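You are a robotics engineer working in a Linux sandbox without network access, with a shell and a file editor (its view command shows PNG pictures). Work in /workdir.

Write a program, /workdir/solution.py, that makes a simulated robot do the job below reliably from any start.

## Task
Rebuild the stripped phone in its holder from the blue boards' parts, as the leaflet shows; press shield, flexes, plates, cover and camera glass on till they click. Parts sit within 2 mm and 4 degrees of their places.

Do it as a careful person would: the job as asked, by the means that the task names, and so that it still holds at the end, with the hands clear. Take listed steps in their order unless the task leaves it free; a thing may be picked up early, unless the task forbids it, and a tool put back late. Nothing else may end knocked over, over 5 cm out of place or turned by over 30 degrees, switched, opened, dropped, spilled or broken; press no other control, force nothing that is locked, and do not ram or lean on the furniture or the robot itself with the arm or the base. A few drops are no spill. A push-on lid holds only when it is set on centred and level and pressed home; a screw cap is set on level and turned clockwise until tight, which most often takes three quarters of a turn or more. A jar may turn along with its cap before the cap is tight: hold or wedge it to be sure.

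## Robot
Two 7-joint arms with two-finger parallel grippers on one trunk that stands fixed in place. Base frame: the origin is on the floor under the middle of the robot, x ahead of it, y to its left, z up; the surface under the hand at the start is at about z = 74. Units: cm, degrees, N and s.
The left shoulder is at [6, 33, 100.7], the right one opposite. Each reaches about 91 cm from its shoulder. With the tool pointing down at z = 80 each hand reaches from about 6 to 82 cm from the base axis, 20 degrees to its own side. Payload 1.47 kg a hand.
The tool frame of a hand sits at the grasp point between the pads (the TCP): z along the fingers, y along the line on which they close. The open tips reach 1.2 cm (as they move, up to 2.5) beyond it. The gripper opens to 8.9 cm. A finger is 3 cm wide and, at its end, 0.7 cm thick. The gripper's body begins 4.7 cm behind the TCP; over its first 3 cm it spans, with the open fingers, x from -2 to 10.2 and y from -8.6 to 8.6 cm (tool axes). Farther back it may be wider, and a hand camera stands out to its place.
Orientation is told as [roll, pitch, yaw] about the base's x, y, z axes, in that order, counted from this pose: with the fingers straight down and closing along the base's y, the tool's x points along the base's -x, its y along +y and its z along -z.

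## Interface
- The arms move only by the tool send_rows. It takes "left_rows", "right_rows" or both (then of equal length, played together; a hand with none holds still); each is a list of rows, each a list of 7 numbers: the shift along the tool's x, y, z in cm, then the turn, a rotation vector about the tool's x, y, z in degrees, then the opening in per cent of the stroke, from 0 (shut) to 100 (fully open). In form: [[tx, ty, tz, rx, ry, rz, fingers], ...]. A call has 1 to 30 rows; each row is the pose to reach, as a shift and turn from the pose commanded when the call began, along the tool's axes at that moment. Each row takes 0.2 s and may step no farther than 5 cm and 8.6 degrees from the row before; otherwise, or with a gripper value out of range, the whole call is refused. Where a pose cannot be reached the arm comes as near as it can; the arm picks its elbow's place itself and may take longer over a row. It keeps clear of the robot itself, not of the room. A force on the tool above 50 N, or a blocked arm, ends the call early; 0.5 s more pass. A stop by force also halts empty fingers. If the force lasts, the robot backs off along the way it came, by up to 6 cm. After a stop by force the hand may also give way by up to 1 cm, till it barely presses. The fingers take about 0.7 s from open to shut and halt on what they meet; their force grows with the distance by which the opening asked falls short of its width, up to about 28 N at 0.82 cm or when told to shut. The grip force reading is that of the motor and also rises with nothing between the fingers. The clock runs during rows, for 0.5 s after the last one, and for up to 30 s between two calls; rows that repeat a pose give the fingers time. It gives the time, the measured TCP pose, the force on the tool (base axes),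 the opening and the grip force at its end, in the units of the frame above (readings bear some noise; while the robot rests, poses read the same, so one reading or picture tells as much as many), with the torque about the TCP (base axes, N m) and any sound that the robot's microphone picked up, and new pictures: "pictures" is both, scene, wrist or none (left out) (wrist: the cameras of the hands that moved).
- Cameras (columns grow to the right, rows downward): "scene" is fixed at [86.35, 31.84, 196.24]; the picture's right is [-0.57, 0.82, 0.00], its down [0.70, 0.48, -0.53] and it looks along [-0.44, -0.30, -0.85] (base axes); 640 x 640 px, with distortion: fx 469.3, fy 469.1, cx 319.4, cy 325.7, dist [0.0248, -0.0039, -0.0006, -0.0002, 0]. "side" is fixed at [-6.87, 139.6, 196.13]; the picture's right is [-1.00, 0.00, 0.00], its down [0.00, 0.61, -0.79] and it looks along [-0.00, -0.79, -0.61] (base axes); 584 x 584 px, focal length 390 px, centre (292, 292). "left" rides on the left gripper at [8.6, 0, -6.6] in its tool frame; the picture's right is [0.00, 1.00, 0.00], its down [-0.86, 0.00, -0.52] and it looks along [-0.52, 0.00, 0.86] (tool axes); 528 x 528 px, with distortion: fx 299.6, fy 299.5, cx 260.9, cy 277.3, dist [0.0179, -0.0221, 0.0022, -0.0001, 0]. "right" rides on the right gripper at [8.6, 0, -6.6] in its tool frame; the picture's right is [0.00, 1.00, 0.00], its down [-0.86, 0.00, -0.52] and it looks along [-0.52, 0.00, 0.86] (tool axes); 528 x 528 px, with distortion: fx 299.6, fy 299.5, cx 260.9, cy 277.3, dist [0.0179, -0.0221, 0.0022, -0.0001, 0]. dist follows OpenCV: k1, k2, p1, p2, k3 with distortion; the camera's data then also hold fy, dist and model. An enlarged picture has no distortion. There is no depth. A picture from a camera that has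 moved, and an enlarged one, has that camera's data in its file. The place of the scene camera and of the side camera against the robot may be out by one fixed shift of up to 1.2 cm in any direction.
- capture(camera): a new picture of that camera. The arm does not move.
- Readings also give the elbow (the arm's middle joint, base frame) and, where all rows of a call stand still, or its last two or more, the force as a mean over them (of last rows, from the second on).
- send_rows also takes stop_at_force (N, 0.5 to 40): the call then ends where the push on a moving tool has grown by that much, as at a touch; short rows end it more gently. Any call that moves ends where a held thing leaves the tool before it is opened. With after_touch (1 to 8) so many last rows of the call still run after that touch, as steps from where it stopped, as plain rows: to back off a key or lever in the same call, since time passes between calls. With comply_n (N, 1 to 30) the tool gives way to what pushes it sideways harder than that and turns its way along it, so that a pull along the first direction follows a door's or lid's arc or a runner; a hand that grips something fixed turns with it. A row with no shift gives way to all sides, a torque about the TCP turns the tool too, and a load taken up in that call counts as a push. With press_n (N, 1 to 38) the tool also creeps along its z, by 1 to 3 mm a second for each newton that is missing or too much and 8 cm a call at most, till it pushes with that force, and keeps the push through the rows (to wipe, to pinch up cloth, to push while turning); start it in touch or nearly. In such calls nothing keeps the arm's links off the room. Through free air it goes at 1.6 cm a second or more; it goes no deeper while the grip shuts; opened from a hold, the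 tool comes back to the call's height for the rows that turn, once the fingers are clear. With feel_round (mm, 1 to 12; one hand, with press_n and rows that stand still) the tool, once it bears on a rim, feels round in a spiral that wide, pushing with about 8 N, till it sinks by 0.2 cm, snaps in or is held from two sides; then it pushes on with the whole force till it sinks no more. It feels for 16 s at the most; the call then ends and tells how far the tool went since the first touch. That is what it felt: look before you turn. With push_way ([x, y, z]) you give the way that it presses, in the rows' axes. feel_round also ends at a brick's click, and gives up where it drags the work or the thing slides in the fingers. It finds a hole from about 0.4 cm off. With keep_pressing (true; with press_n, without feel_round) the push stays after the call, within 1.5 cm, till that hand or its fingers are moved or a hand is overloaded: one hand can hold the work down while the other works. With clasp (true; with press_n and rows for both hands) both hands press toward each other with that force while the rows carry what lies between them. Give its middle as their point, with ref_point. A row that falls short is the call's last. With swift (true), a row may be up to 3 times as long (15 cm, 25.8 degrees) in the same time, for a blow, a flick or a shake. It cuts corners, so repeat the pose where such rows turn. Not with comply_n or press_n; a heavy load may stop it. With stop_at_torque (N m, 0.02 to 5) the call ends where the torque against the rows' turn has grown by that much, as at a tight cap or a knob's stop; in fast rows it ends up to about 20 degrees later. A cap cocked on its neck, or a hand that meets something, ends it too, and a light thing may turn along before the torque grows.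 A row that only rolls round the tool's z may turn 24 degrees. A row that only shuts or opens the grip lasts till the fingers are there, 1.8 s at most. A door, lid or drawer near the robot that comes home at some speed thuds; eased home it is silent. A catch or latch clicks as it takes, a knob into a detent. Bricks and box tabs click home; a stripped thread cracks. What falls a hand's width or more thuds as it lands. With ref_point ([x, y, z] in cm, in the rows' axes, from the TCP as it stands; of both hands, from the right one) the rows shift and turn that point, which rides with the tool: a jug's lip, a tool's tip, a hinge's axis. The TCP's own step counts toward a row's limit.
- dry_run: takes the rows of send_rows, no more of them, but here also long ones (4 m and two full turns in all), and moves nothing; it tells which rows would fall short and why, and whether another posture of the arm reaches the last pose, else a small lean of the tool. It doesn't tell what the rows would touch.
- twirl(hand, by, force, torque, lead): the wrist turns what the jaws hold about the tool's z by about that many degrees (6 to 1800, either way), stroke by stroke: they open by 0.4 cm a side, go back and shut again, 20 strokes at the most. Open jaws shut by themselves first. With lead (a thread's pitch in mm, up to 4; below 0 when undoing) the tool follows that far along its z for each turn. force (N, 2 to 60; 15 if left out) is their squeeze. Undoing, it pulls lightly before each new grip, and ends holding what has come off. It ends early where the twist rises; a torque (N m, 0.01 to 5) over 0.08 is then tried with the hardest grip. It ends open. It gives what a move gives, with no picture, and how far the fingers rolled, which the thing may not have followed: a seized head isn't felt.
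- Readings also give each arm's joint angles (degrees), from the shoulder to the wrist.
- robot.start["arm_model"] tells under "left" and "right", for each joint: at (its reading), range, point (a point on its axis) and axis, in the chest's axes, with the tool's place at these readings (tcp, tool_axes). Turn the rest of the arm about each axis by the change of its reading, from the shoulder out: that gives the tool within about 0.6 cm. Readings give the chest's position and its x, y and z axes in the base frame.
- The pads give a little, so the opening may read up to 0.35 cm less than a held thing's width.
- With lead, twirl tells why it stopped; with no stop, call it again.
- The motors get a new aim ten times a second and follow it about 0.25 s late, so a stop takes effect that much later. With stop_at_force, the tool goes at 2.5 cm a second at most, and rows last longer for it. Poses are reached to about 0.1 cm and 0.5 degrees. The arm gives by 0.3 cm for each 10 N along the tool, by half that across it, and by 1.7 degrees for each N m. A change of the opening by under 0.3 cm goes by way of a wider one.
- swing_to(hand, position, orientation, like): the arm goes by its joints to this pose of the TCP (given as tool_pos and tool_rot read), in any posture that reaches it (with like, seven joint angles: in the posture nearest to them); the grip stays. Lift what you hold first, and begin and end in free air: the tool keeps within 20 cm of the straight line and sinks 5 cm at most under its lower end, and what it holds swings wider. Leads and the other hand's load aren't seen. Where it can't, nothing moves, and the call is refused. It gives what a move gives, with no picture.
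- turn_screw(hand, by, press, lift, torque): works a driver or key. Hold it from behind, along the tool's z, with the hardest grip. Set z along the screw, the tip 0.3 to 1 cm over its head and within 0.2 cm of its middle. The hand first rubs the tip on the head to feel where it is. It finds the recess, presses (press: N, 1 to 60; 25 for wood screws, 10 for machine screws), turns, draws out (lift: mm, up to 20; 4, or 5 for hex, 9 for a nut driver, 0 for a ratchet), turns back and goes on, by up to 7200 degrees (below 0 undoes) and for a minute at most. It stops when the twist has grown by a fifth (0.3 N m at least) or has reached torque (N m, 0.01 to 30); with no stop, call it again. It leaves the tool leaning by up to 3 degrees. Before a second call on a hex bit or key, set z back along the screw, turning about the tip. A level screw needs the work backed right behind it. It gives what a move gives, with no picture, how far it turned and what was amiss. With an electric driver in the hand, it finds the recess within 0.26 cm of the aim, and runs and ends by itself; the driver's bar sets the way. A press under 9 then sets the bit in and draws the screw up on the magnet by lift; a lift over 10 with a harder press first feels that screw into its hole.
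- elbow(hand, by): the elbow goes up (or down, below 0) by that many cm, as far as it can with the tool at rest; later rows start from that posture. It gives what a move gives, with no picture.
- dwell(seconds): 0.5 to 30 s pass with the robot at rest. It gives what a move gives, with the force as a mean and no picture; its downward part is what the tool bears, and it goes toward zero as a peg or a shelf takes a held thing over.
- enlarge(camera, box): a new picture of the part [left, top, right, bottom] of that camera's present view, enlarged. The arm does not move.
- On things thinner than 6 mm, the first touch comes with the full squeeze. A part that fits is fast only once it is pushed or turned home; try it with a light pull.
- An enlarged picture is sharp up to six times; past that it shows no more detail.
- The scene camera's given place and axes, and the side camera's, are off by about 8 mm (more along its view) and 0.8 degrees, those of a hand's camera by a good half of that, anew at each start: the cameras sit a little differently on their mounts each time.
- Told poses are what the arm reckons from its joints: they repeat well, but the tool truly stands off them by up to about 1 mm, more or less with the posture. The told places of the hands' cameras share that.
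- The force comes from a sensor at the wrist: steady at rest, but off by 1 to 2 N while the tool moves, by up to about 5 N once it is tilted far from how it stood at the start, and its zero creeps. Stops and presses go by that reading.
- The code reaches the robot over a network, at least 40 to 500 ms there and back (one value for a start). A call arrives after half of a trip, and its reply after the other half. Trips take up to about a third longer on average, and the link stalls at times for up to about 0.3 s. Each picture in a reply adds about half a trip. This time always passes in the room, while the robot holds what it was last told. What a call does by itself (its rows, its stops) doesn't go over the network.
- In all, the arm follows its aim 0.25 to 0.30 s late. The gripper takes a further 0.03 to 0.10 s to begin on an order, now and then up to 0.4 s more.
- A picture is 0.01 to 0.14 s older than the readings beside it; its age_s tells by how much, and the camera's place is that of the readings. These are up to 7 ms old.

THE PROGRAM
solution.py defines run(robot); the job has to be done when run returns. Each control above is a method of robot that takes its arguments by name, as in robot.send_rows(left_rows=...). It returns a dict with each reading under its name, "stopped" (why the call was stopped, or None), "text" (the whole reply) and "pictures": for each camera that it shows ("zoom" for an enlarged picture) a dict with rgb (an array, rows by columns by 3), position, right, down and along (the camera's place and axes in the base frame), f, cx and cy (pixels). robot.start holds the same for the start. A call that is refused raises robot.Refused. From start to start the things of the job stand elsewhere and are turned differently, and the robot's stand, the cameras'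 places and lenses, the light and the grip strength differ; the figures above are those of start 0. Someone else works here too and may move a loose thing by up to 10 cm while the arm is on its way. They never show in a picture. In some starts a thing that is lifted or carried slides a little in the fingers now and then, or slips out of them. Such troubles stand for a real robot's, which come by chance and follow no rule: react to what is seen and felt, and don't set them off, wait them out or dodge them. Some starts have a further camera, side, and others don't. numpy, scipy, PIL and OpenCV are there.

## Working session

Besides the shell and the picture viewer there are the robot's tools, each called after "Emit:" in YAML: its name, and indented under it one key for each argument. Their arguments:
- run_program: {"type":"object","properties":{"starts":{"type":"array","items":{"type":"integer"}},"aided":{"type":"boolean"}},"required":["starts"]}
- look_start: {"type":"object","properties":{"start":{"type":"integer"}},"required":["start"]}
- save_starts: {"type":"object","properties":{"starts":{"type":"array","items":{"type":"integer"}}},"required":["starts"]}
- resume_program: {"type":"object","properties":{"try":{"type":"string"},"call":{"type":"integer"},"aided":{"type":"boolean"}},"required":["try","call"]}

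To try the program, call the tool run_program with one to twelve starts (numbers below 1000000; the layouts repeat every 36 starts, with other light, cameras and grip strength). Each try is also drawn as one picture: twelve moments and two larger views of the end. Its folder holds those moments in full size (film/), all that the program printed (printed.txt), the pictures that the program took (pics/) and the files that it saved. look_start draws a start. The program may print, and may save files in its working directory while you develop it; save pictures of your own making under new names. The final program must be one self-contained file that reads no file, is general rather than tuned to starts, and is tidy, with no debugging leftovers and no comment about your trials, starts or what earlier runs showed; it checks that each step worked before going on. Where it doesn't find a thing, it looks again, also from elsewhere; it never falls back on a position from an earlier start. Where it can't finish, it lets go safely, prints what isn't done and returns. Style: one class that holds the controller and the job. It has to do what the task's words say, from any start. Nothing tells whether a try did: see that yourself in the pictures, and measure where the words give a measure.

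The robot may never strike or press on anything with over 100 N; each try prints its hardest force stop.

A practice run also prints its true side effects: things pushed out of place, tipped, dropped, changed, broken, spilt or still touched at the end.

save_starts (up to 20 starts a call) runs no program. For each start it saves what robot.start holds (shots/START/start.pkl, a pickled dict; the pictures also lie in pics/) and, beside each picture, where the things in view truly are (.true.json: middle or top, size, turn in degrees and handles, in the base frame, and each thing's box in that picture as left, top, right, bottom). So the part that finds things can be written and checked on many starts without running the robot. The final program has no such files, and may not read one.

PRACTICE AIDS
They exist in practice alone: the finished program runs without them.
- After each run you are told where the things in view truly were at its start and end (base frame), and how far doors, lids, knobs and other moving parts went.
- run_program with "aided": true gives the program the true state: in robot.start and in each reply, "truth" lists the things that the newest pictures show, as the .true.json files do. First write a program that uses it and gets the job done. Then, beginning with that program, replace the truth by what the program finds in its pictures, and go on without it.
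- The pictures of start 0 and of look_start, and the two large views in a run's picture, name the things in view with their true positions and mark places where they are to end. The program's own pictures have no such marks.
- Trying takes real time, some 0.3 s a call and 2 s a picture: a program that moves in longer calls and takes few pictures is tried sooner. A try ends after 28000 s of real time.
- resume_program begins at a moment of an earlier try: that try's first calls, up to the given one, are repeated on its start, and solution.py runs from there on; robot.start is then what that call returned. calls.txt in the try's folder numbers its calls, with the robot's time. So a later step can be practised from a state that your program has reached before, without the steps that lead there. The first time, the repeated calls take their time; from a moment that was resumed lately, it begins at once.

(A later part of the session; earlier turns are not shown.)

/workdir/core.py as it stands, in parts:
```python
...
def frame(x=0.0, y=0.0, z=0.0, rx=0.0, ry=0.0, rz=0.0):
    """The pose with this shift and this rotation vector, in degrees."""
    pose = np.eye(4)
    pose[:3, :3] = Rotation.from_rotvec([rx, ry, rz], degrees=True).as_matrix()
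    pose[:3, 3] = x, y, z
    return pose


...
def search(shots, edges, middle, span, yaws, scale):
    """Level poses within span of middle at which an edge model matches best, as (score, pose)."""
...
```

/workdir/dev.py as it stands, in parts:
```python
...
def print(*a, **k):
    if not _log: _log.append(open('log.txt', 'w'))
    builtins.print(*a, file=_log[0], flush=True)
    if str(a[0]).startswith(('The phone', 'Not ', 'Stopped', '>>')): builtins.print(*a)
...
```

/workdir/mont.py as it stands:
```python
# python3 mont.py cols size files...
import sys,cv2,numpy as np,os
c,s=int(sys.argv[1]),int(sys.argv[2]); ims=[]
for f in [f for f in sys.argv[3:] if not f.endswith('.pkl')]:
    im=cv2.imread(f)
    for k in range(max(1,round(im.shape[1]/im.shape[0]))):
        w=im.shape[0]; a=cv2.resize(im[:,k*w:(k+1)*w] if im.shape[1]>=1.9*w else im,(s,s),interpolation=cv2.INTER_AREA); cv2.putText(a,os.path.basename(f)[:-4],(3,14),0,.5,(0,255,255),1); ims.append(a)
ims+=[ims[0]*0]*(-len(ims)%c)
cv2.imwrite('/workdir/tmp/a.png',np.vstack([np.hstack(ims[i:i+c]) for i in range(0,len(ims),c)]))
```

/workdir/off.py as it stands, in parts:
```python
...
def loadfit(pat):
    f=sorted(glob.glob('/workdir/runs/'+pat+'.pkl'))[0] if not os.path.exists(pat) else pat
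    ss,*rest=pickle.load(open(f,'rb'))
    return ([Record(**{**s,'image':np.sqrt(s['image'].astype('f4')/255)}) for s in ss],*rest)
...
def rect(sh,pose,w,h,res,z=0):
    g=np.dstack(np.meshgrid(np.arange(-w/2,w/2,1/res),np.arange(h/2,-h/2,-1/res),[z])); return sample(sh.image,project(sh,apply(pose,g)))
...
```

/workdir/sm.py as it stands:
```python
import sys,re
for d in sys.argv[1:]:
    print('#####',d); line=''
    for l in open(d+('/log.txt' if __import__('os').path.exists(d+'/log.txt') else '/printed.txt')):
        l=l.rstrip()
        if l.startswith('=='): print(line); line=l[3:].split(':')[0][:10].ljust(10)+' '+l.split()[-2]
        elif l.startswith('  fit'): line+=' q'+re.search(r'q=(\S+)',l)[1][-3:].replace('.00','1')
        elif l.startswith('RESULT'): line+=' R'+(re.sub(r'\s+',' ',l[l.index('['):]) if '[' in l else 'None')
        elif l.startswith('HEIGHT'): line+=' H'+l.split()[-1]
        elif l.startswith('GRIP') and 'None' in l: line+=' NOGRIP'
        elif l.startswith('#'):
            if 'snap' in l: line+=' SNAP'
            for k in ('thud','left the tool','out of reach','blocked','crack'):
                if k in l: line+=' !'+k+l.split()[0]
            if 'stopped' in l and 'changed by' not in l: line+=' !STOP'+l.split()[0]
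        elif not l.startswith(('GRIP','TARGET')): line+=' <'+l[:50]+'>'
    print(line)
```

View /workdir/tmp/a.png

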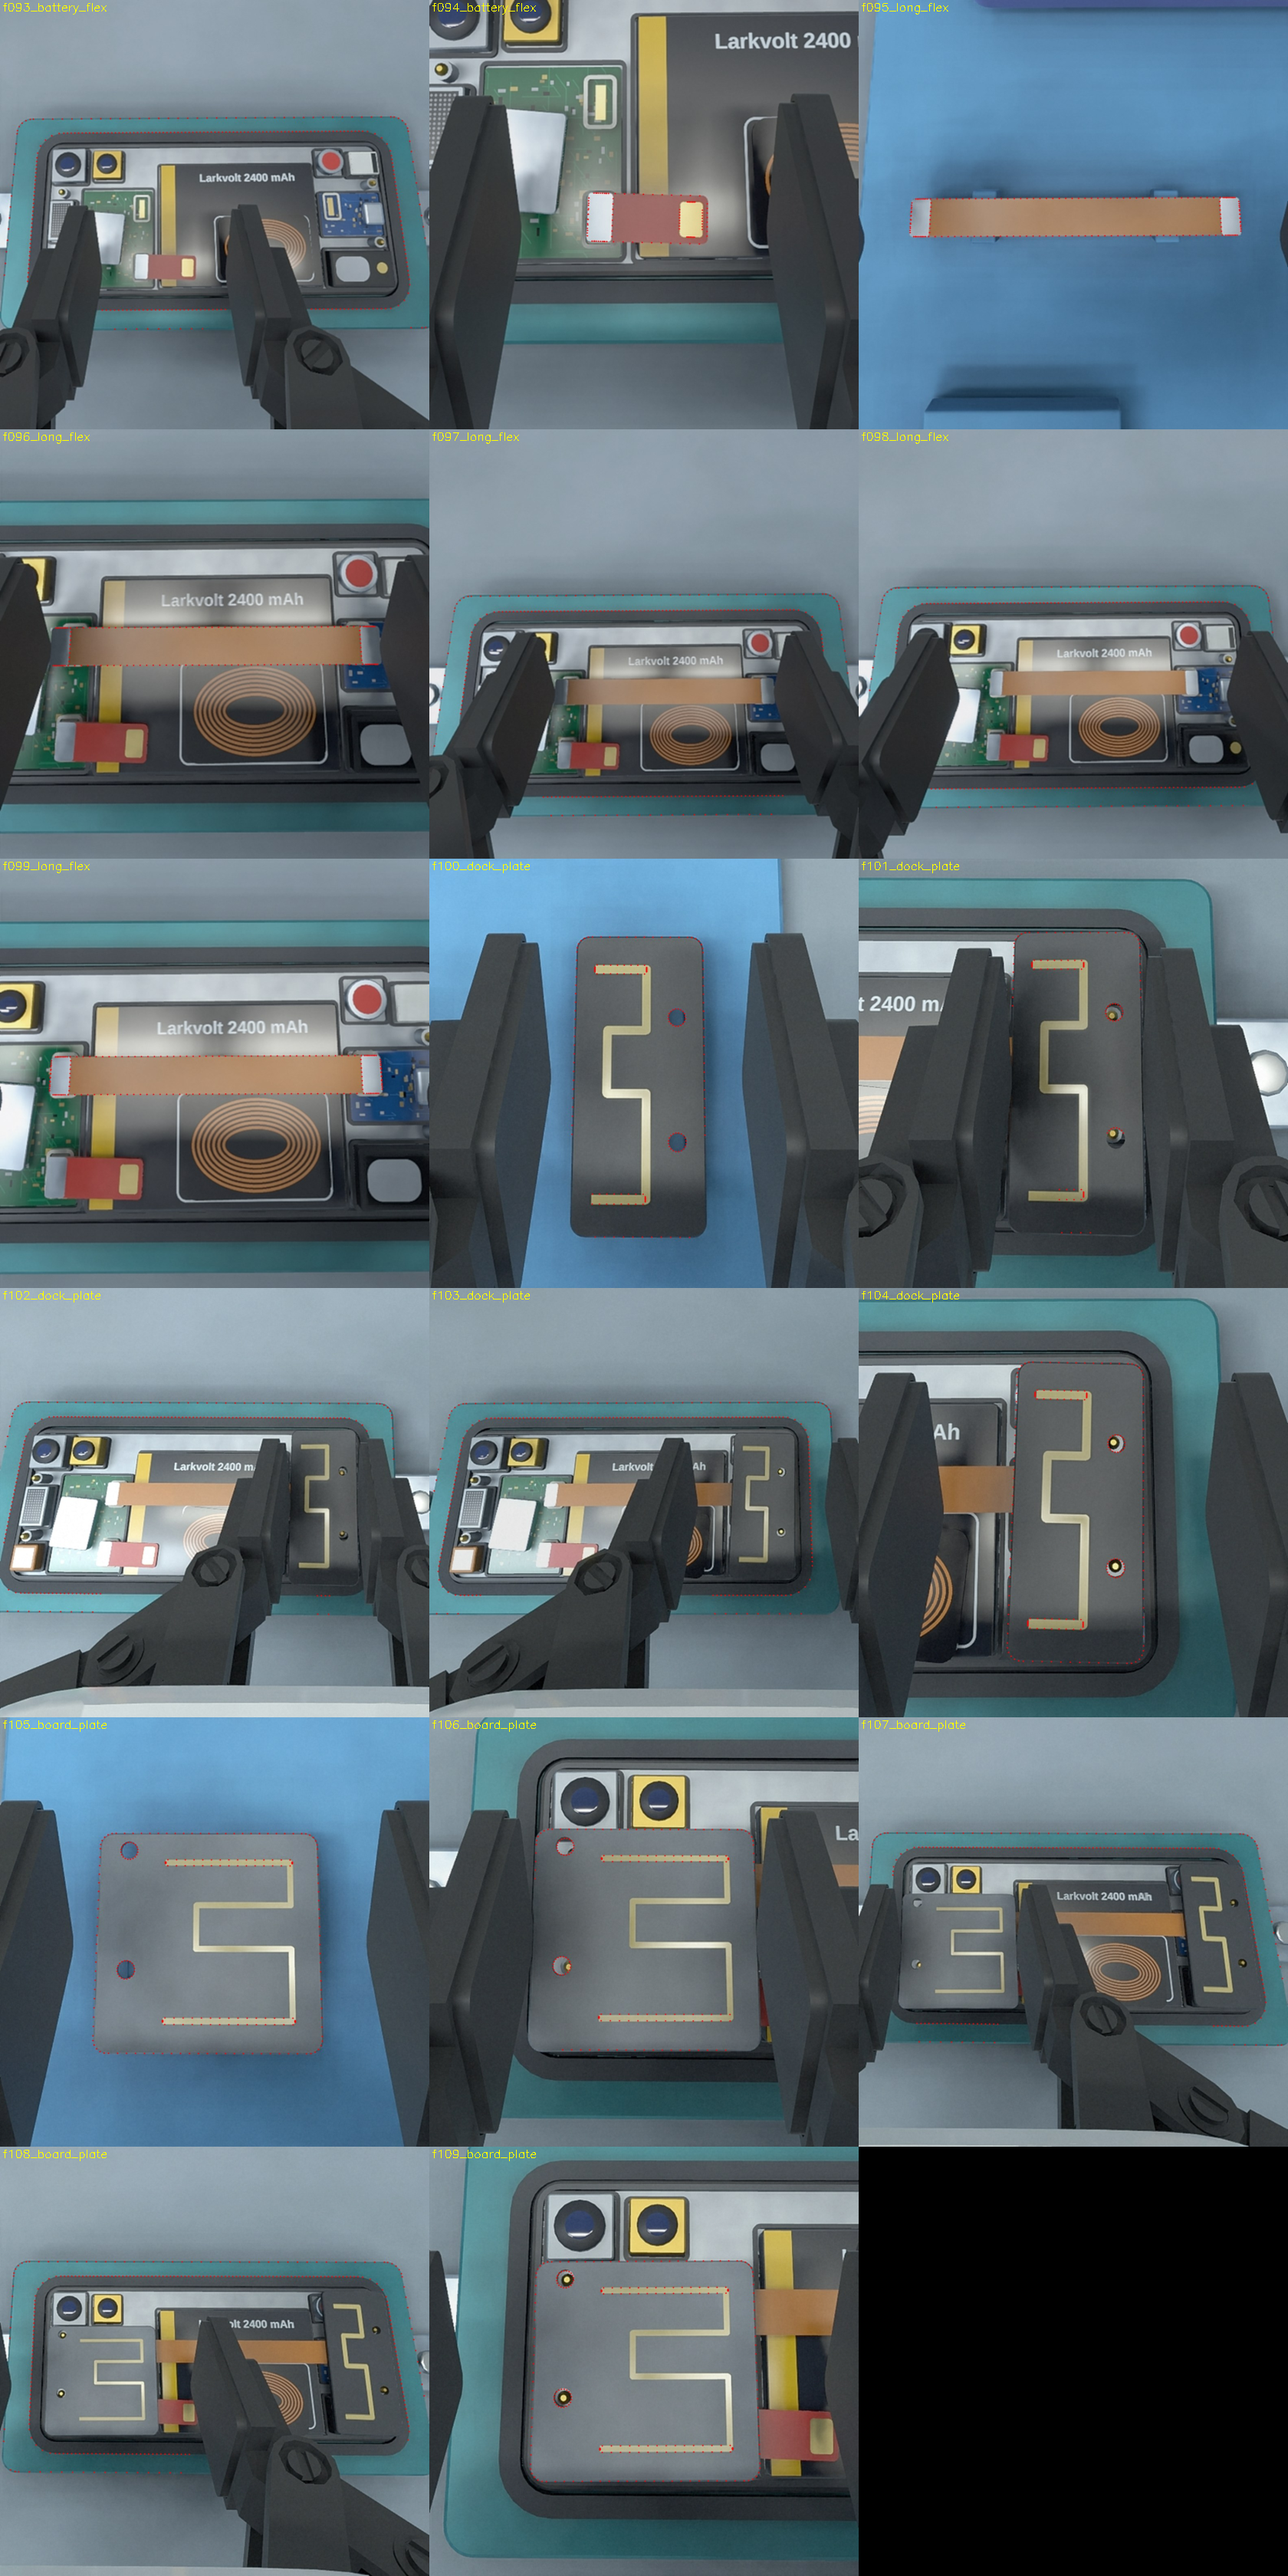

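```bash
cd /workdir && awk '/== dock plate/,/== board plate/' runs/023_start24/log.txt | sed -E 's/ E \[.*J \[[^]]*\]//; s/ +/ /g; s/stopped in row.*changed by.*/TOUCH/' | cut -c1-140 | tail -22; for d in runs/023_*; do echo $d $(awk '/== dock plate/,/== board plate/' $d/log.txt | grep -A1 -E "^TARGET|^GRIP" | grep -v "^--" | sed -E 's/ E \[.*//; s/ +/ /g; s/yaw.*N F/F/' | sed -n '1p;3,4p' | tr '\n' ' '); done
```

```text
#353 t500.2 l tip [75.511 15.399 76.253] yaw -87.3 tilt [ 0.1 -0.1] gap 3.1 0.1N F [-0.5, -0.5, -0.6] 
#354 t501.8 l tip [75.561 15.329 75.313] yaw -87.3 tilt [ 0.1 -0.1] gap 3.1 0.1N F [-0.5, -0.1, -0.7] 
#355 t503.2 l tip [75.582 15.33 75.292] yaw -87.3 tilt [ 0.1 -0.1] gap 2.41 7.1N F [-0.2, -0.4, -0.6] 
#356 t504.9 l tip [75.562 15.36 77.472] yaw -87.3 tilt [ 0.1 -0.1] gap 2.41 7.0N F [-0.1, -0.5, -0.3] 
GRIP dock plate [ 0.02 0.014 -0.015]
#357 t508.0 l tip [74.548 -6.707 77.161] yaw -89.7 tilt [ 0. -0.2] gap 2.41 7.1N F [-0.4, -0.5, -0.6] 
#358 t509.9 l tip [74.453 -6.867 77.182] yaw -89.7 tilt [ 0.1 -0.2] gap 2.41 6.6N F [0.0, -0.3, -0.6] 
 fit f101_dock_plate q=0.77 d=[ 0.004 0.003 0. -0. 0. -0.073] at [74.442 -6.871 77.117] -89.79
 fit f102_dock_plate q=0.99 d=[ 0.018 0.009 -0.042 0.023 -0.032 -0.029] at [74.493 -1.533 75.652] -90.07
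TARGET [74.513 -6.822 76.322]
#361 t512.3 l tip [74.538 -6.847 76.351] yaw -89.7 tilt [ 0. -0.2] gap 2.41 6.3N F [-0.4, -0.5, -0.5] 
#362 t514.1 l tip [74.396 -6.782 77.702] yaw -90.2 tilt [ 0. -0.2] gap 4.36 0.1N F [0.1, -0.2, -0.5] 
 fit f103_dock_plate q=0.99 d=[-0.007 -0.001 -0.027 0.023 -0.028 -0.061] at [74.484 -1.508 75.667] -90.10
 fit f104_dock_plate q=0.88 d=[ 0.055 -0.025 -0.009 0. 0. -1.155] at [74.448 -6.854 76.441] -91.25
RESULT dock plate [ 0.055 -0.025 -1.155]
#365 t516.7 l tip [74.452 -7.193 77.556] yaw -91.1 tilt [ 0. -0.2] gap 0.0 20.1N F [-0.4, -0.3, -0.6] 
#366 t517.7 l tip [74.452 -7.193 77.556] yaw -91.1 tilt [ 0. -0.2] gap 0.0 20.6N F [-0.5, -0.2, -0.6] 
#367 t520.4 l tip [74.432 -7.154 76.486] yaw -91.2 tilt [ 0. -0.2] gap 0.0 22.2N F [0.3, -0.2, -0.5] TOUCH
HEIGHT dock plate -0.005
#368 t522.6 l tip [74.556 -7.211 76.462] yaw -91.2 tilt [ 0.5 -0.4] gap 0.0 22.2N F [-1.2, 0.8, 6.4] 
#369 t524.3 l tip [74.422 -7.214 77.206] yaw -91.2 tilt [ 0. -0.2] gap 0.0 20.8N F [-0.4, -0.3, -0.7] 
== board plate: state 369 t=524.3
runs/023_start21 GRIP dock plate [-0.007 -0.013 -0.052] TARGET [69.515 -6.715 76.215] #334 t387.2 l tip [69.558 -6.723 76.293] F [0.1, 0.4, 2.1]
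runs/023_start22 GRIP dock plate [-0.047 0.074 -0.053] TARGET [69.506 3.04 76.268] #339 t512.2 l tip [69.553 3.042 76.32 ] F [0.2, -0.5, -0.1]
runs/023_start23 GRIP dock plate [-0.023 -0.033 -0.058] TARGET [74.501 -1.652 76.132] #511 t772.6 l tip [74.518 -1.664 76.148] F [-0.3, 0.0, 0.0]
runs/023_start24 GRIP dock plate [ 0.02 0.014 -0.015] TARGET [74.513 -6.822 76.322] #361 t512.3 l tip [74.538 -6.847 76.351] F [-0.4, -0.5, -0.5]
runs/023_start25 GRIP dock plate [-0.007 -0.005 -0.044] TARGET [69.424 3.158 76.168] #375 t469.0 l tip [69.403 3.13 76.23 ] F [-0.2, 0.0, 1.4]
runs/023_start26 GRIP dock plate [-0.022 0.007 -0.088] TARGET [69.517 3.28 76.158] #334 t470.2 l tip [69.513 3.223 76.235] F [0.0, -1.2, 0.7]
runs/023_start27 GRIP dock plate [ 0.043 -0.021 -0.045] TARGET [69.48 -6.78 76.277] #719 t867.2 l tip [69.468 -6.803 76.301] F [0.5, 0.6, 0.2]
runs/023_start28 GRIP dock plate [-0.059 0.027 -0.09 ] TARGET [74.478 -1.78 76.303] #341 t397.6 l tip [74.518 -1.778 76.283] F [0.0, -0.5, 0.5]
runs/023_start29 GRIP dock plate [-0.032 0.046 -0.069] TARGET [74.542 -1.815 76.256] #365 t522.6 l tip [74.508 -1.824 76.321] F [-0.1, -0.4, 0.4]
runs/023_start30 GRIP dock plate [-0.032 0.077 -0.061] TARGET [74.585 3.2 76.326] #342 t484.0 l tip [74.638 3.228 76.343] F [-0.1, -0.2, 0.2]
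runs/023_start31 GRIP dock plate [ 0.062 0.018 -0.033] TARGET [69.568 3.208 76.362] #333 t388.3 l tip [69.523 3.169 76.417] F [1.0, -1.6, 0.7]
runs/023_start34 GRIP dock plate [ 0.004 -0.008 -0.092] TARGET [69.512 -6.761 76.288] #341 t401.1 l tip [69.493 -6.777 76.329] F [0.5, -0.1, 0.9]
```

```bash
cd /workdir && cat > tmp/c1.py <<'EOF'
exec(open('/workdir/off.py').read())
ims=[]
for n in ('f099_long_flex','f101_dock_plate','f102_dock_plate','f103_dock_plate','f104_dock_plate','f107_board_plate'):
    sh=loadfit('023_start24/'+n)[0][0]
    im=rect(sh,frame(74.49-1.0,-1.55-1.65,76.2,rz=-90),6,4.5,80)
    ims.append((np.clip(im,0,1)**1.5*255).astype('u1')[...,::-1])
cv2.imwrite('/workdir/tmp/a.png',np.vstack([np.hstack(ims[:3]),np.hstack(ims[3:])]))
EOF
python3 tmp/c1.py
```

```text
(no output)
```

View /workdir/tmp/a.png

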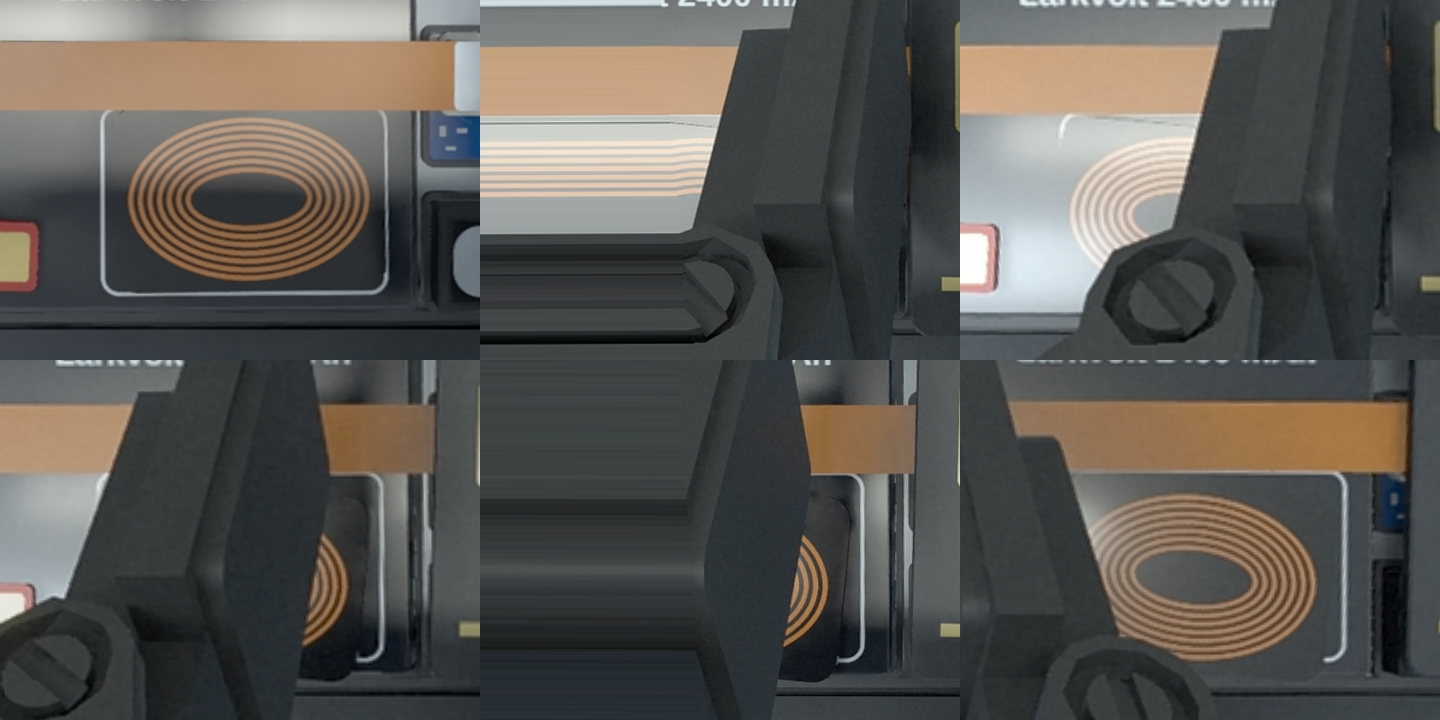

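```bash
cd /workdir && cat > tmp/land.py <<'EOF'
import re,glob,sys,os,numpy as np,collections
np.set_printoptions(suppress=True,precision=3,linewidth=200)
R=collections.defaultdict(list); N=collections.Counter(); P=collections.defaultdict(list)
for g in sys.argv[1:]:
  for d in sorted(glob.glob('/workdir/runs/'+g)):
    seen=set(); cur=None
    for l in open(d+('/log.txt' if os.path.exists(d+'/log.txt') else '/printed.txt')):
        if l.startswith('=='): cur=l[3:].split(':')[0]; ph='pre'
        if l.startswith('TARGET'): ph='rel'
        if l.startswith('RESULT') and '[' in l:
            n=l[7:l.index('[')].strip(); ph='touch'
            if n not in seen: seen.add(n); R[n].append([float(x) for x in l[l.index('[')+1:l.index(']')].split()])
        if l.startswith('HEIGHT'): ph='push'
        if l.startswith('SLIDE'): N[l[6:].strip()]+=1; ph='slide'
        if 'heard: snap' in l: P[cur].append(ph[0]+(str(round(float(re.search(r'F \[[^]]*, (\S+)\]',l)[1]))) if ph=='push' else ''))
for n,v in R.items():
    v=np.array(v); print(n.ljust(15),len(v),'med',np.median(v,0),'sd',v.std(0),'min',v.min(0),'max',v.max(0),'slides',N[n],' '.join(P[n]))
EOF
python3 tmp/land.py '023_*' | sed -E 's/ +/ /g'
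```

```text
main board 12 med [ 0.013 0.002 -0.067] sd [0.013 0.015 0.165] min [-0.01 -0.03 -0.29] max [0.028 0.015 0.254] slides 0 
dock board 12 med [ 0.01 0.004 -0.052] sd [0.034 0.012 0.26 ] min [-0.102 -0.011 -0.827] max [0.034 0.029 0.186] slides 1 
front camera 12 med [ 0.017 -0.002 0.243] sd [0.016 0.019 0.521] min [-0.012 -0.049 -0.443] max [0.041 0.015 1.236] slides 0 
ear speaker 12 med [ 0.015 0.005 -0.06 ] sd [0.018 0.014 0.159] min [-0.019 -0.015 -0.346] max [0.043 0.026 0.158] slides 2 
wide camera 12 med [ 0.003 0.018 -0.025] sd [0.019 0.012 0.482] min [-0.02 -0.004 -1.729] max [0.042 0.044 0.143] slides 0 
main camera 12 med [ 0.015 0.04 -0.188] sd [0.018 0.048 0.656] min [-0.025 -0.099 -1.065] max [0.045 0.099 1.429] slides 14 
coin motor 12 med [0.007 0.001 0. ] sd [0.032 0.019 0. ] min [-0.086 -0.035 0. ] max [0.043 0.031 0. ] slides 4 
headphone jack 12 med [-0.002 0.026 -0.531] sd [0.017 0.031 1. ] min [-0.023 -0.074 -1.957] max [0.033 0.032 2.007] slides 1 
speaker box 12 med [-0.004 0.007 0.066] sd [0.019 0.02 0.3 ] min [-0.024 -0.031 -0.172] max [0.04 0.058 0.936] slides 23 
battery 12 med [ 0.034 0.034 -0.215] sd [0.009 0.019 0.166] min [ 0.022 0.003 -0.433] max [0.049 0.069 0.151] slides 1 
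chip shield 12 med [ 0.01 0.021 -0.304] sd [0.036 0.024 1.65 ] min [-0.061 -0.021 -5.246] max [0.087 0.055 0.925] slides 0 t t t t t t t t t t t t
charging coil 12 med [0. 0.041 0.108] sd [0.043 0.031 0.289] min [-0.059 -0.046 -0.392] max [0.081 0.063 0.589] slides 0 
battery flex 12 med [-0.01 0. 0.102] sd [0.025 0.02 1.22 ] min [-0.035 -0.056 -2.337] max [0.059 0.025 2.048] slides 1 t t t t t p6 s t t t t t
long flex 12 med [0.005 0.015 0.034] sd [0.021 0.02 0.446] min [-0.048 -0.029 -1.063] max [0.025 0.058 0.666] slides 0 p13 p6 p13 p14 p13 p15 p2 p6 p14 p13 p12 p13
dock plate 12 med [-0.013 0.003 0.224] sd [0.026 0.03 0.877] min [-0.045 -0.041 -1.155] max [0.055 0.057 2.444] slides 0 t t t t t t t t t t t t
board plate 12 med [-0.005 -0.054 0.491] sd [0.036 0.058 0.737] min [-0.06 -0.103 -0.322] max [0.045 0.101 2.122] slides 5 t t t t s t t s s s p6 s
back cover 12 med [-0.017 0.019 0.13 ] sd [0.051 0.021 0.123] min [-0.069 -0.014 -0.121] max [0.095 0.053 0.285] slides 0 p5 p6 p6 p5 p6 p5 p5 p6 p6 p6 p6 p5
camera glass 12 med [ 0.018 -0.011 0.683] sd [0.048 0.042 1.226] min [-0.052 -0.12 -2.402] max [0.149 0.02 2.353] slides 2 s t r t t t t t s t t t
```

```bash
cd /workdir && python3 sm.py runs/023_* | grep -E "^(#####|main cam|board pl|camera gl)" | sed -E 's/ q[0-9.]+//g; s/<SLIDE[^>]*>/S/g; s/<SEEK[^>]*>/SEEK/g; s/ t=[0-9.]+//' | cut -c1-260 | grep -v "^###" | sort; for d in runs/023_*; do awk '/== main camera/,/== coin/' $d/log.txt | grep -E "fit f|^GRIP" | sed -n '2,3p' | sed -E 's/ at .*\] / /; s/ +/ /g' | tr '\n' ' '; awk '/== main camera/,/== coin/' $d/log.txt | grep -m1 RESULT; done
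```

```text
board plat 341 R[ 0.039 -0.063 0.196] H0.096 SNAP
board plat 342 R[-0.003 -0.103 0.65 ] SNAP H0.112
board plat 342 R[-0.005 -0.047 0.489] SNAP H0.071
board plat 347 R[-0.025 -0.052 0.494] SNAP H0.001
board plat 349 R[ 0.045 -0.077 2.122] S SNAP H0.012 R[ 0.056 -0.057 1.669] H0.023
board plat 349 R[-0.042 -0.074 1.765] S SNAP H0.023 R[-0.024 -0.059 1.642] H0.006
board plat 350 R[-0.055 0.101 0.079] H0.224 S SNAP H0.043 R[ 0.025 -0.132 0.994] H0.064
board plat 369 R[-0.006 -0.044 0.499] SNAP H0.019
board plat 373 R[-0.06 0.057 -0.216] H0.224 S SNAP H0.064 R[ 0.054 -0.112 1.042] H0.097
board plat 383 R[-0.002 -0.098 1.535] S SNAP H0.07 R[ 0.014 -0.064 1.352] H0.062
board plat 519 R[-0.051 -0.057 0.486] SNAP H0.103
board plat 727 R[ 0.04 -0.037 -0.322] SNAP H0.03
camera gla 383 R[ 0.014 0.016 -0.654] SNAP H0.114 <The phone is rebuilt.>
camera gla 384 R[-0.015 -0.071 -2.402] S SNAP H0.134 R[-0.011 -0.034 -3.003] H0.125 <The phone is rebuilt.>
camera gla 384 R[0.005 0.01 0.766] SNAP H0.182 <The phone is rebuilt.>
camera gla 389 R[ 0.043 -0.018 0.673] SNAP H0.055 <The phone is rebuilt.>
camera gla 399 R[ 0.007 -0.063 2.113] SNAP H0.104 <The phone is rebuilt.>
camera gla 399 R[ 0.05 -0.024 1.068] SNAP H0.078 <The phone is rebuilt.>
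camera gla 406 R[-0.052 0.019 -0.024] SNAP H0.088 <The phone is rebuilt.>
camera gla 411 R[ 0.035 0. -0.245] SNAP H0.057 <The phone is rebuilt.>
camera gla 429 R[ 0.081 -0.12 2.353] S SNAP H0.094 R[ 0.127 -0.121 2.243] H0.114 <The phone is rebuilt.>
camera gla 433 R[ 0.022 -0.056 0.948] SNAP H0.094 <The phone is rebuilt.>
camera gla 561 SNAP R[ 0.149 0.02 -0.431] H0.129 <The phone is rebuilt.>
camera gla 769 R[ 0.005 -0.005 0.694] SNAP H0.083 <The phone is rebuilt.>
main camer 133 R[ 0.019 0.042 -0.192] H0.059
main camer 133 R[ 0.027 0.02 -0.224] H0.05
main camer 133 R[ 0.037 0.041 -1.021] H0.093
main camer 133 R[ 0.045 0.038 -0.183] H0.043
main camer 133 R[-0. 0.099 1.429] S H0.101 R[0.023 0.053 0.319] H0.054
main camer 133 R[-0.003 0.091 0.064] S H0.098 R[ 0.007 0.001 -0.01 ] H0.012
main camer 139 R[ 0.01 0.02 -0.245] H0.005
main camer 139 R[-0.025 0.044 -1.065] H0.015
main camer 141 R[ 0.024 0.007 -0.525] H0.022
main camer 145 R[ 0.014 -0.099 0.735] S H0.173 R[ 0.016 -0.1 0.596] S H0.201 R[-0.006 -0.088 0.477] H0.21 S H0.21 R[-0.015 -0.077 0.371] H0.217 S H0.189 R[-0.023 -0.076 0.281] H0.208 S H0.207 R[-0.007 -0.086 0.24 ] H0.17 S H0.17 R[-0.019 -0.022 -2.725] H0.198 
main camer 164 R[-0. 0.006 -0.16 ] H0.094
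main camer 168 R[0.016 0.058 0.194] H0.078
GRIP main camera [-0.011 -0.484 0.342]  fit f035_main_camera q=1.00 d=[ 0.027 0.036 0. -0. -0. -2.042] -92.14 RESULT main camera [ 0.037  0.041 -1.021]
GRIP main camera [ 0.001 -0.456 0.292]  fit f035_main_camera q=1.00 d=[ 0.022 0.036 -0. 0. -0. 0.221] -90.01 RESULT main camera [-0.025  0.044 -1.065]
GRIP main camera [ 0.034 -0.511 0.344]  fit f037_main_camera q=1.00 d=[ 0.004 0.003 0. 0. -0. -5.141] -94.83 RESULT main camera [ 0.014 -0.099  0.735]
GRIP main camera [-0.033 -0.509 0.361]  fit f035_main_camera q=1.00 d=[ 0.007 0.047 0. 0. -0. -4.25 ] -94.28 RESULT main camera [ 0.01   0.02  -0.245]
GRIP main camera [ 0.027 -0.462 0.352]  fit f069_main_camera q=1.00 d=[ 0.015 0.044 0. 0. -0. -2.064] -91.99 RESULT main camera [0.016 0.058 0.194]
GRIP main camera [-0.006 -0.472 0.336]  fit f035_main_camera q=0.95 d=[-0. 0.075 -0. -0. -0. 3.65 ] -86.50 RESULT main camera [ 0.019  0.042 -0.192]
GRIP main camera [-0.034 -0.52 0.361]  fit f037_main_camera q=1.00 d=[-0. 0.01 0. -0. -0. 3.198] -86.83 RESULT main camera [ 0.024  0.007 -0.525]
GRIP main camera [-0.037 -0.415 0.309]  fit f035_main_camera q=0.97 d=[-0.014 0.05 0. 0. -0. 3.123] -87.18 RESULT main camera [-0.     0.099  1.429]
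GRIP main camera [ 0.034 -0.512 0.359]  fit f042_main_camera q=0.97 d=[ 0.018 0.054 -0. 0. -0. -4.458] -94.47 RESULT main camera [-0.     0.006 -0.16 ]
GRIP main camera [ 0.018 -0.518 0.351]  fit f035_main_camera q=1.00 d=[-0.012 0.056 -0. -0. -0. -7.718] -97.66 RESULT main camera [ 0.027  0.02  -0.224]
GRIP main camera [ 0.021 -0.47 0.346]  fit f035_main_camera q=1.00 d=[ 0.012 0.056 0. -0. -0. -3.717] -93.85 RESULT main camera [ 0.045  0.038 -0.183]
GRIP main camera [-0.017 -0.443 0.303]  fit f035_main_camera q=0.97 d=[0.007 0.037 0. 0. 0. 3.134] -86.74 RESULT main camera [-0.003  0.091  0.064]
```

```bash
cd /workdir && for d in runs/023_*; do echo "${d#*start} $(awk '/== camera glass/,/== end/' $d/log.txt | grep -E -A1 "^GRIP|^TARGET" | grep -E "^GRIP|^TARGET|^#" | sed -n '1p;3,4p' | sed -E 's/ E \[.*//; s/#.*tip//; s/camera glass//; s/tilt.*gap//; s/ +/ /g' | tr '\n' ' ') $(awk '/== camera glass/,/== end/' $d/log.txt | grep -E "fit f" | sed -n 2p | sed -E 's/.*d=//; s/ at .*\] / /; s/ +/ /g') $(awk '/== camera glass/,/== end/' $d/log.txt | grep -m1 RESULT | sed 's/RESULT camera glass//')"; done; python3 mont.py 4 400 $(for s in 21 25 26 28; do ls runs/023_start$s/*camera_glass.jpg | sed -n '1,2p;4,5p'; done)
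```

```text
21 GRIP [0.069 0.037 0.106] TARGET [71.528 3.486 76.54 ]  [71.499 3.473 76.62 ] yaw -89.4 3.26 6.6N F [-0.5, 0.6, 0.9]  [-0.003 0.008 0. -0. 0. -0.249] -90.13  [-0.015 -0.071 -2.402]
22 GRIP [-0.022 0.01 0.129] TARGET [71.433 13.349 76.639]  [71.45 13.355 76.676] yaw -89.8 3.33 5.7N F [0.1, -0.9, 0.2]  [-0.005 -0.001 -0. -0. 0. 0.112] -89.66  [ 0.043 -0.018  0.673]
23 GRIP [0. 0.027 0.164] TARGET [76.414 8.734 76.467]  [76.399 8.635 76.54 ] yaw -89.5 3.27 7.7N F [0.5, -0.5, 0.9]  [-0.017 -0.02 -0.201 0. 0. 0.72 ] -89.06  [ 0.149  0.02  -0.431]
24 GRIP [-0.009 0.025 0.105] TARGET [76.505 3.465 76.671]  [76.518 3.46 76.65 ] yaw -90.2 3.28 6.9N F [-0.4, -0.2, -0.4]  [ 0.001 0.016 0. -0. 0. 0.01 ] -90.23  [ 0.035  0.    -0.245]
25 GRIP [-0.079 0.042 0.128] TARGET [71.462 13.54 76.495]  [71.458 13.531 76.571] yaw -90.5 3.29 6.5N F [-0.4, -0.4, 1.5]  [-0.002 -0.002 0. -0. 0. 0.383] -89.52  [ 0.022 -0.056  0.948]
26 GRIP [-0.028 0.002 0.032] TARGET [71.413 13.579 76.538]  [71.428 13.582 76.585] yaw -89.6 3.28 6.8N F [0.0, -1.7, 0.8]  [-0.002 0.01 0. 0. 0. 0.076] -89.50  [0.005 0.01  0.766]
27 GRIP [-0.008 0.008 0.065] TARGET [71.492 3.578 76.632]  [71.478 3.585 76.659] yaw -89.6 3.29 8.7N F [0.4, 0.3, -0.1]  [-0.003 0.015 -0. 0. -0. -0.118] -89.72  [ 0.005 -0.005  0.694]
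28 GRIP [-0.012 0.021 0.1 ] TARGET [76.507 8.521 76.66 ]  [76.481 8.491 76.704] yaw -90.5 3.32 6.3N F [-0.4, -0.4, 0.9]  [-0.007 0.013 0. -0. 0. 0.167] -90.30  [ 0.007 -0.063  2.113]
29 GRIP [-0.009 0.012 0.049] TARGET [76.535 8.596 76.554]  [76.597 8.598 76.664] yaw -89.9 3.31 7.2N F [-0.4, -0.4, 1.6]  [-0.005 -0.021 0. 0. 0. -0.043] -89.84  [ 0.081 -0.12   2.353]
30 GRIP [-0.004 0.006 0.067] TARGET [76.507 13.526 76.668]  [76.498 13.499 76.683] yaw -89.8 3.29 7.3N F [-0.5, -0.1, 1.1]  [-0.003 0.012 0. 0. 0. 0.07 ] -90.05  [-0.052  0.019 -0.024]
31 GRIP [ 0.057 -0.027 0.107] TARGET [71.489 13.427 76.646]  [71.487 13.46 76.69 ] yaw -89.7 3.31 7.7N F [0.7, -1.0, 2.5]  [-0.001 -0.014 0. 0. 0. -0.314] -89.98  [ 0.014  0.016 -0.654]
34 GRIP [ 0.008 -0.024 0.107] TARGET [71.425 3.612 76.653]  [71.446 3.539 76.662] yaw -89.8 3.32 8.3N F [0.2, -0.2, 0.9]  [-0.002 0.008 -0. 0. 0. -0.027] -89.80  [ 0.05  -0.024  1.068]
```

View /workdir/tmp/a.png

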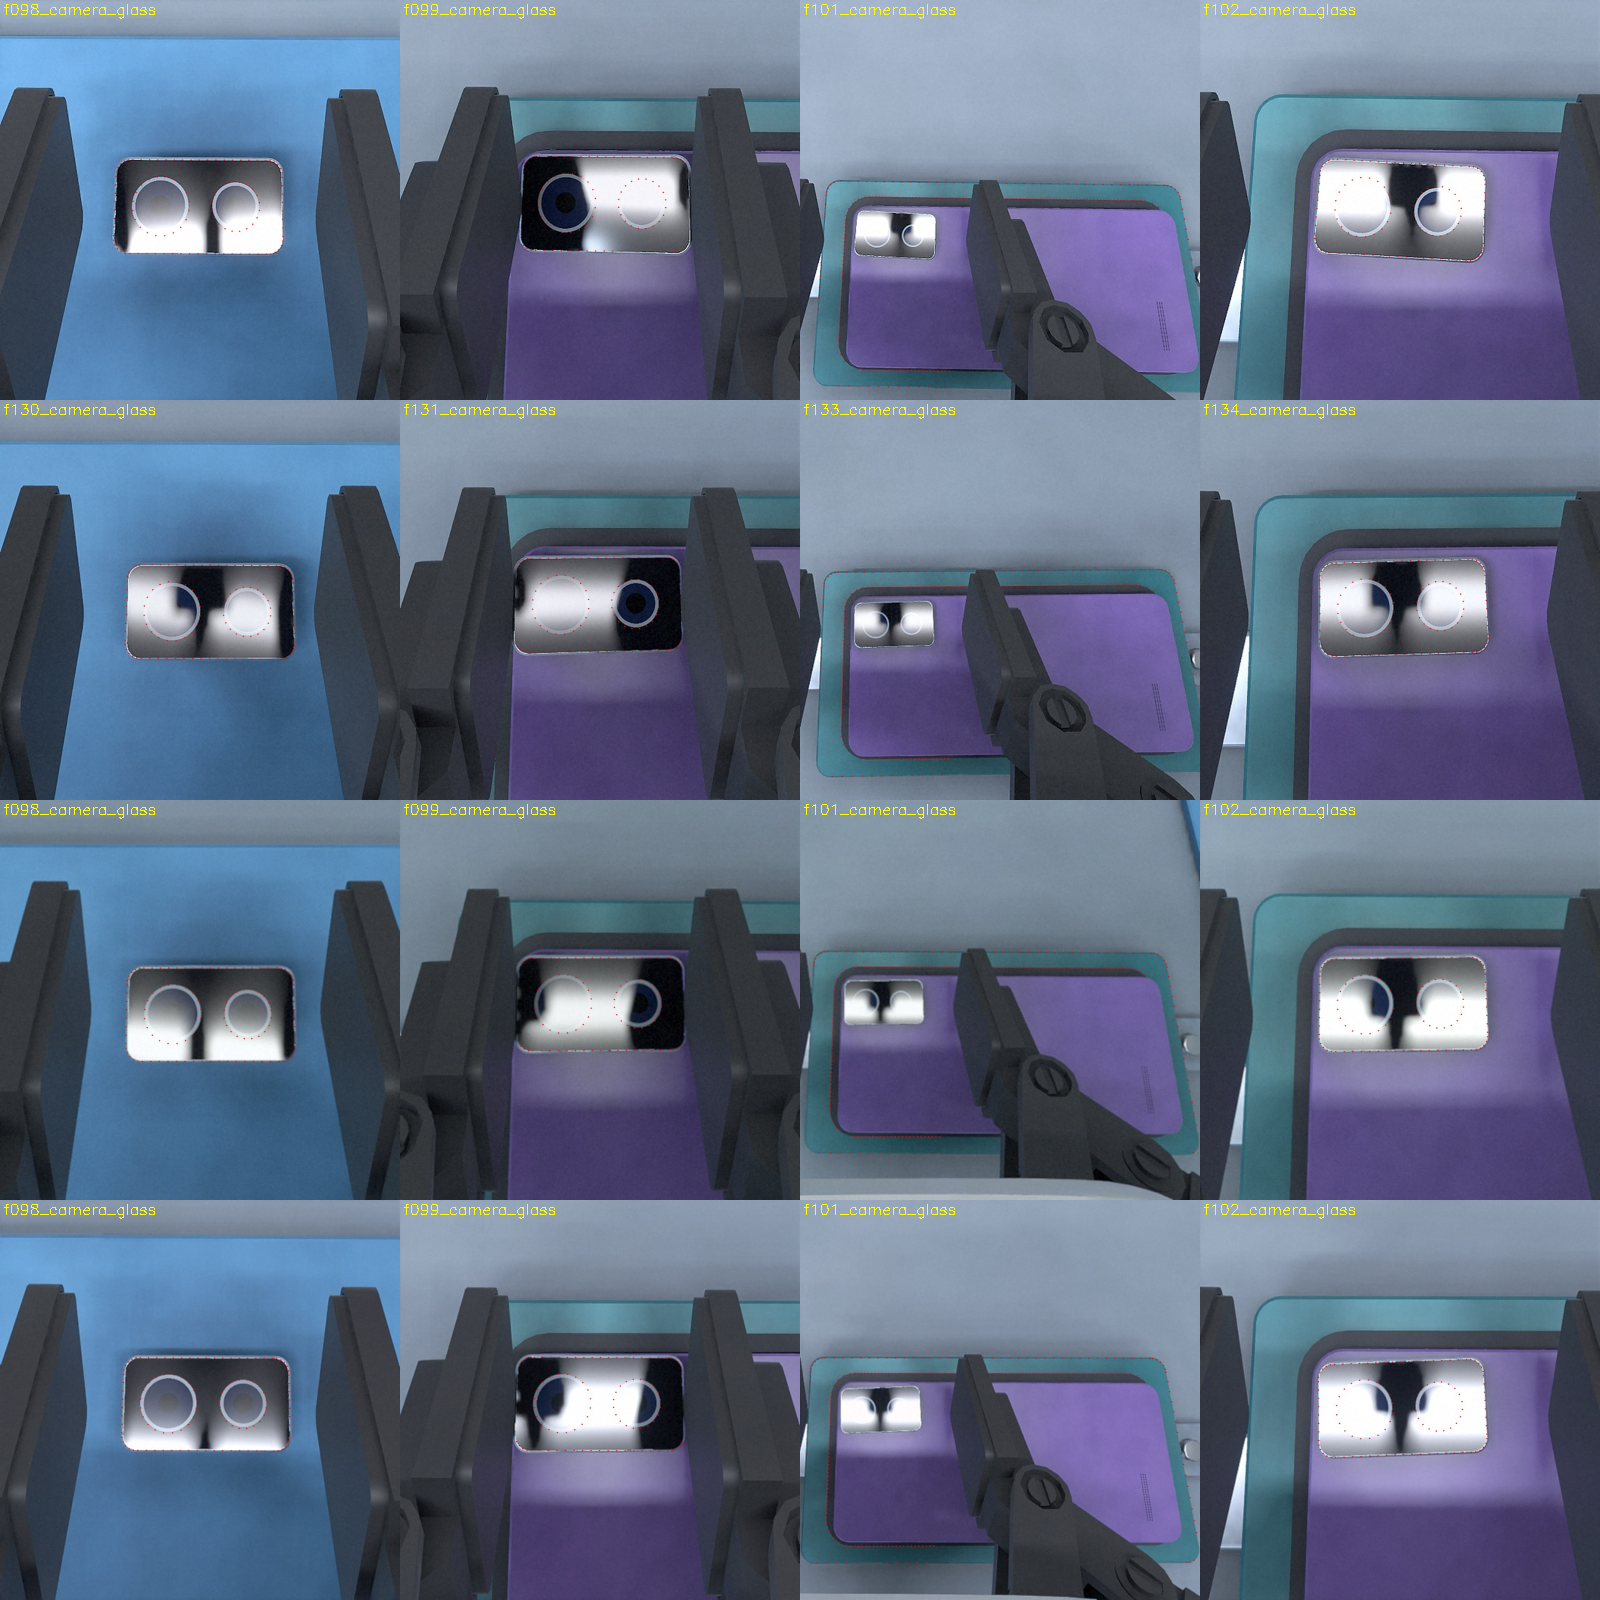

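```bash
cd /workdir && python3 sm.py runs/023_* | grep -E "^(back cov)" | sed -E 's/ q[0-9.]+//g; s/<SLIDE[^>]*>/S/g; s/ t=[0-9.]+//' | cut -c1-160; cat > tmp/rel.py <<'EOF'
import re,glob,sys,os,numpy as np,collections
np.set_printoptions(suppress=True,precision=2,linewidth=200)
R=collections.defaultdict(list); H=collections.defaultdict(list)
for g in sys.argv[1:]:
  for d in sorted(glob.glob('/workdir/runs/'+g)):
    L=open(d+'/log.txt').read().split('\n'); seen=set()
    for i,l in enumerate(L):
        if l.startswith('=='): cur=l[3:].split(':')[0]
        if l.startswith('TARGET'):
            t=[float(x) for x in l[8:-1].split()]; m=re.search(r'tip \[([^]]*)\].*F \[([^]]*)\]',L[i+1]); p=[float(x) for x in m[1].split()]
            m0=[x for x in L[i-6:i] if x.startswith('#')][-1]; f0=float(re.search(r'F \[([^]]*)\]',m0)[1].split(',')[2])
            R[cur].append((p[2]-t[2],float(m[2].split(',')[2])-f0))
        if l.startswith('HEIGHT') and 'None' not in l and cur not in seen: seen.add(cur); H[cur].append(float(l.split()[-1]))
for n,v in R.items():
    v=np.array(v); print(n.ljust(15),'dz med %.3f max %.2f'%(np.median(v[:,0]),v[:,0].max()),'dF med %.1f max %.1f'%(np.median(v[:,1]),v[:,1].max()),'n>0.7N',(v[:,1]>.7).sum(),'/',len(v),' H med %.3f sd %.3f'%(np.median(H[n]),np.std(H[n])))
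EOF
python3 tmp/rel.py '023_*'
```

```text
back cover 362 R[0.095 0.053 0.129] H0.055 SNAP
back cover 367 R[-0.046 0.019 0.131] H0.107 SNAP
back cover 539 R[-0.069 0.017 0.285] H0.052 SNAP
back cover 389 R[ 0.028 0.008 -0.121] H0.112 SNAP
back cover 411 R[-0.024 0.027 0.007] H0.056 SNAP
back cover 362 R[-0.005 -0.014 0.21 ] H0.125 SNAP
back cover 747 R[-0.04 0.019 0.159] H0.203 SNAP
back cover 377 R[-0.009 0.025 -0.072] H0.122 SNAP
back cover 407 R[-0.042 0.053 0.01 ] H0.069 SNAP
back cover 384 R[0.061 0.023 0.145] H0.173 SNAP
back cover 361 R[ 0.063 -0.006 0.097] H0.138 SNAP
back cover 377 R[-0.048 -0.011 0.279] H0.081 SNAP
main board      dz med 0.022 max 0.07 dF med 0.4 max 1.1 n>0.7N 5 / 12  H med 0.024 sd 0.041
dock board      dz med -0.017 max 0.93 dF med 0.1 max 1.5 n>0.7N 1 / 13  H med 0.000 sd 0.024
front camera    dz med 0.019 max 0.14 dF med 0.1 max 2.3 n>0.7N 1 / 12  H med 0.040 sd 0.035
ear speaker     dz med 0.035 max 0.06 dF med 0.3 max 1.8 n>0.7N 3 / 12  H med 0.060 sd 0.051
wide camera     dz med 0.017 max 0.06 dF med 0.2 max 1.0 n>0.7N 1 / 12  H med 0.058 sd 0.037
main camera     dz med 0.019 max 0.06 dF med 0.1 max 0.6 n>0.7N 0 / 14  H med 0.069 sd 0.045
coin motor      dz med 0.017 max 0.13 dF med 0.3 max 1.9 n>0.7N 2 / 12  H med 0.041 sd 0.035
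headphone jack  dz med 0.032 max 0.11 dF med 0.7 max 1.6 n>0.7N 4 / 12  H med 0.018 sd 0.037
speaker box     dz med 0.014 max 0.12 dF med 0.5 max 2.0 n>0.7N 3 / 15  H med 0.005 sd 0.064
battery         dz med 0.033 max 0.14 dF med 0.2 max 2.2 n>0.7N 2 / 12  H med -0.002 sd 0.040
chip shield     dz med 0.028 max 0.09 dF med 0.3 max 0.9 n>0.7N 3 / 12  H med 0.053 sd 0.038
charging coil   dz med 0.005 max 0.98 dF med 0.1 max 2.5 n>0.7N 1 / 13  H med 0.028 sd 0.027
battery flex    dz med -0.002 max 0.06 dF med 0.2 max 0.8 n>0.7N 1 / 12  H med 0.046 sd 0.069
long flex       dz med -0.003 max 0.03 dF med 0.1 max 0.7 n>0.7N 1 / 12  H med 0.025 sd 0.046
dock plate      dz med 0.046 max 0.08 dF med 0.4 max 2.0 n>0.7N 3 / 12  H med 0.032 sd 0.034
board plate     dz med 0.027 max 0.14 dF med 0.6 max 1.7 n>0.7N 5 / 12  H med 0.071 sd 0.073
back cover      dz med 0.017 max 0.07 dF med 0.2 max 0.8 n>0.7N 1 / 12  H med 0.110 sd 0.046
camera glass    dz med 0.044 max 0.11 dF med 0.8 max 2.5 n>0.7N 7 / 12  H med 0.094 sd 0.034
```

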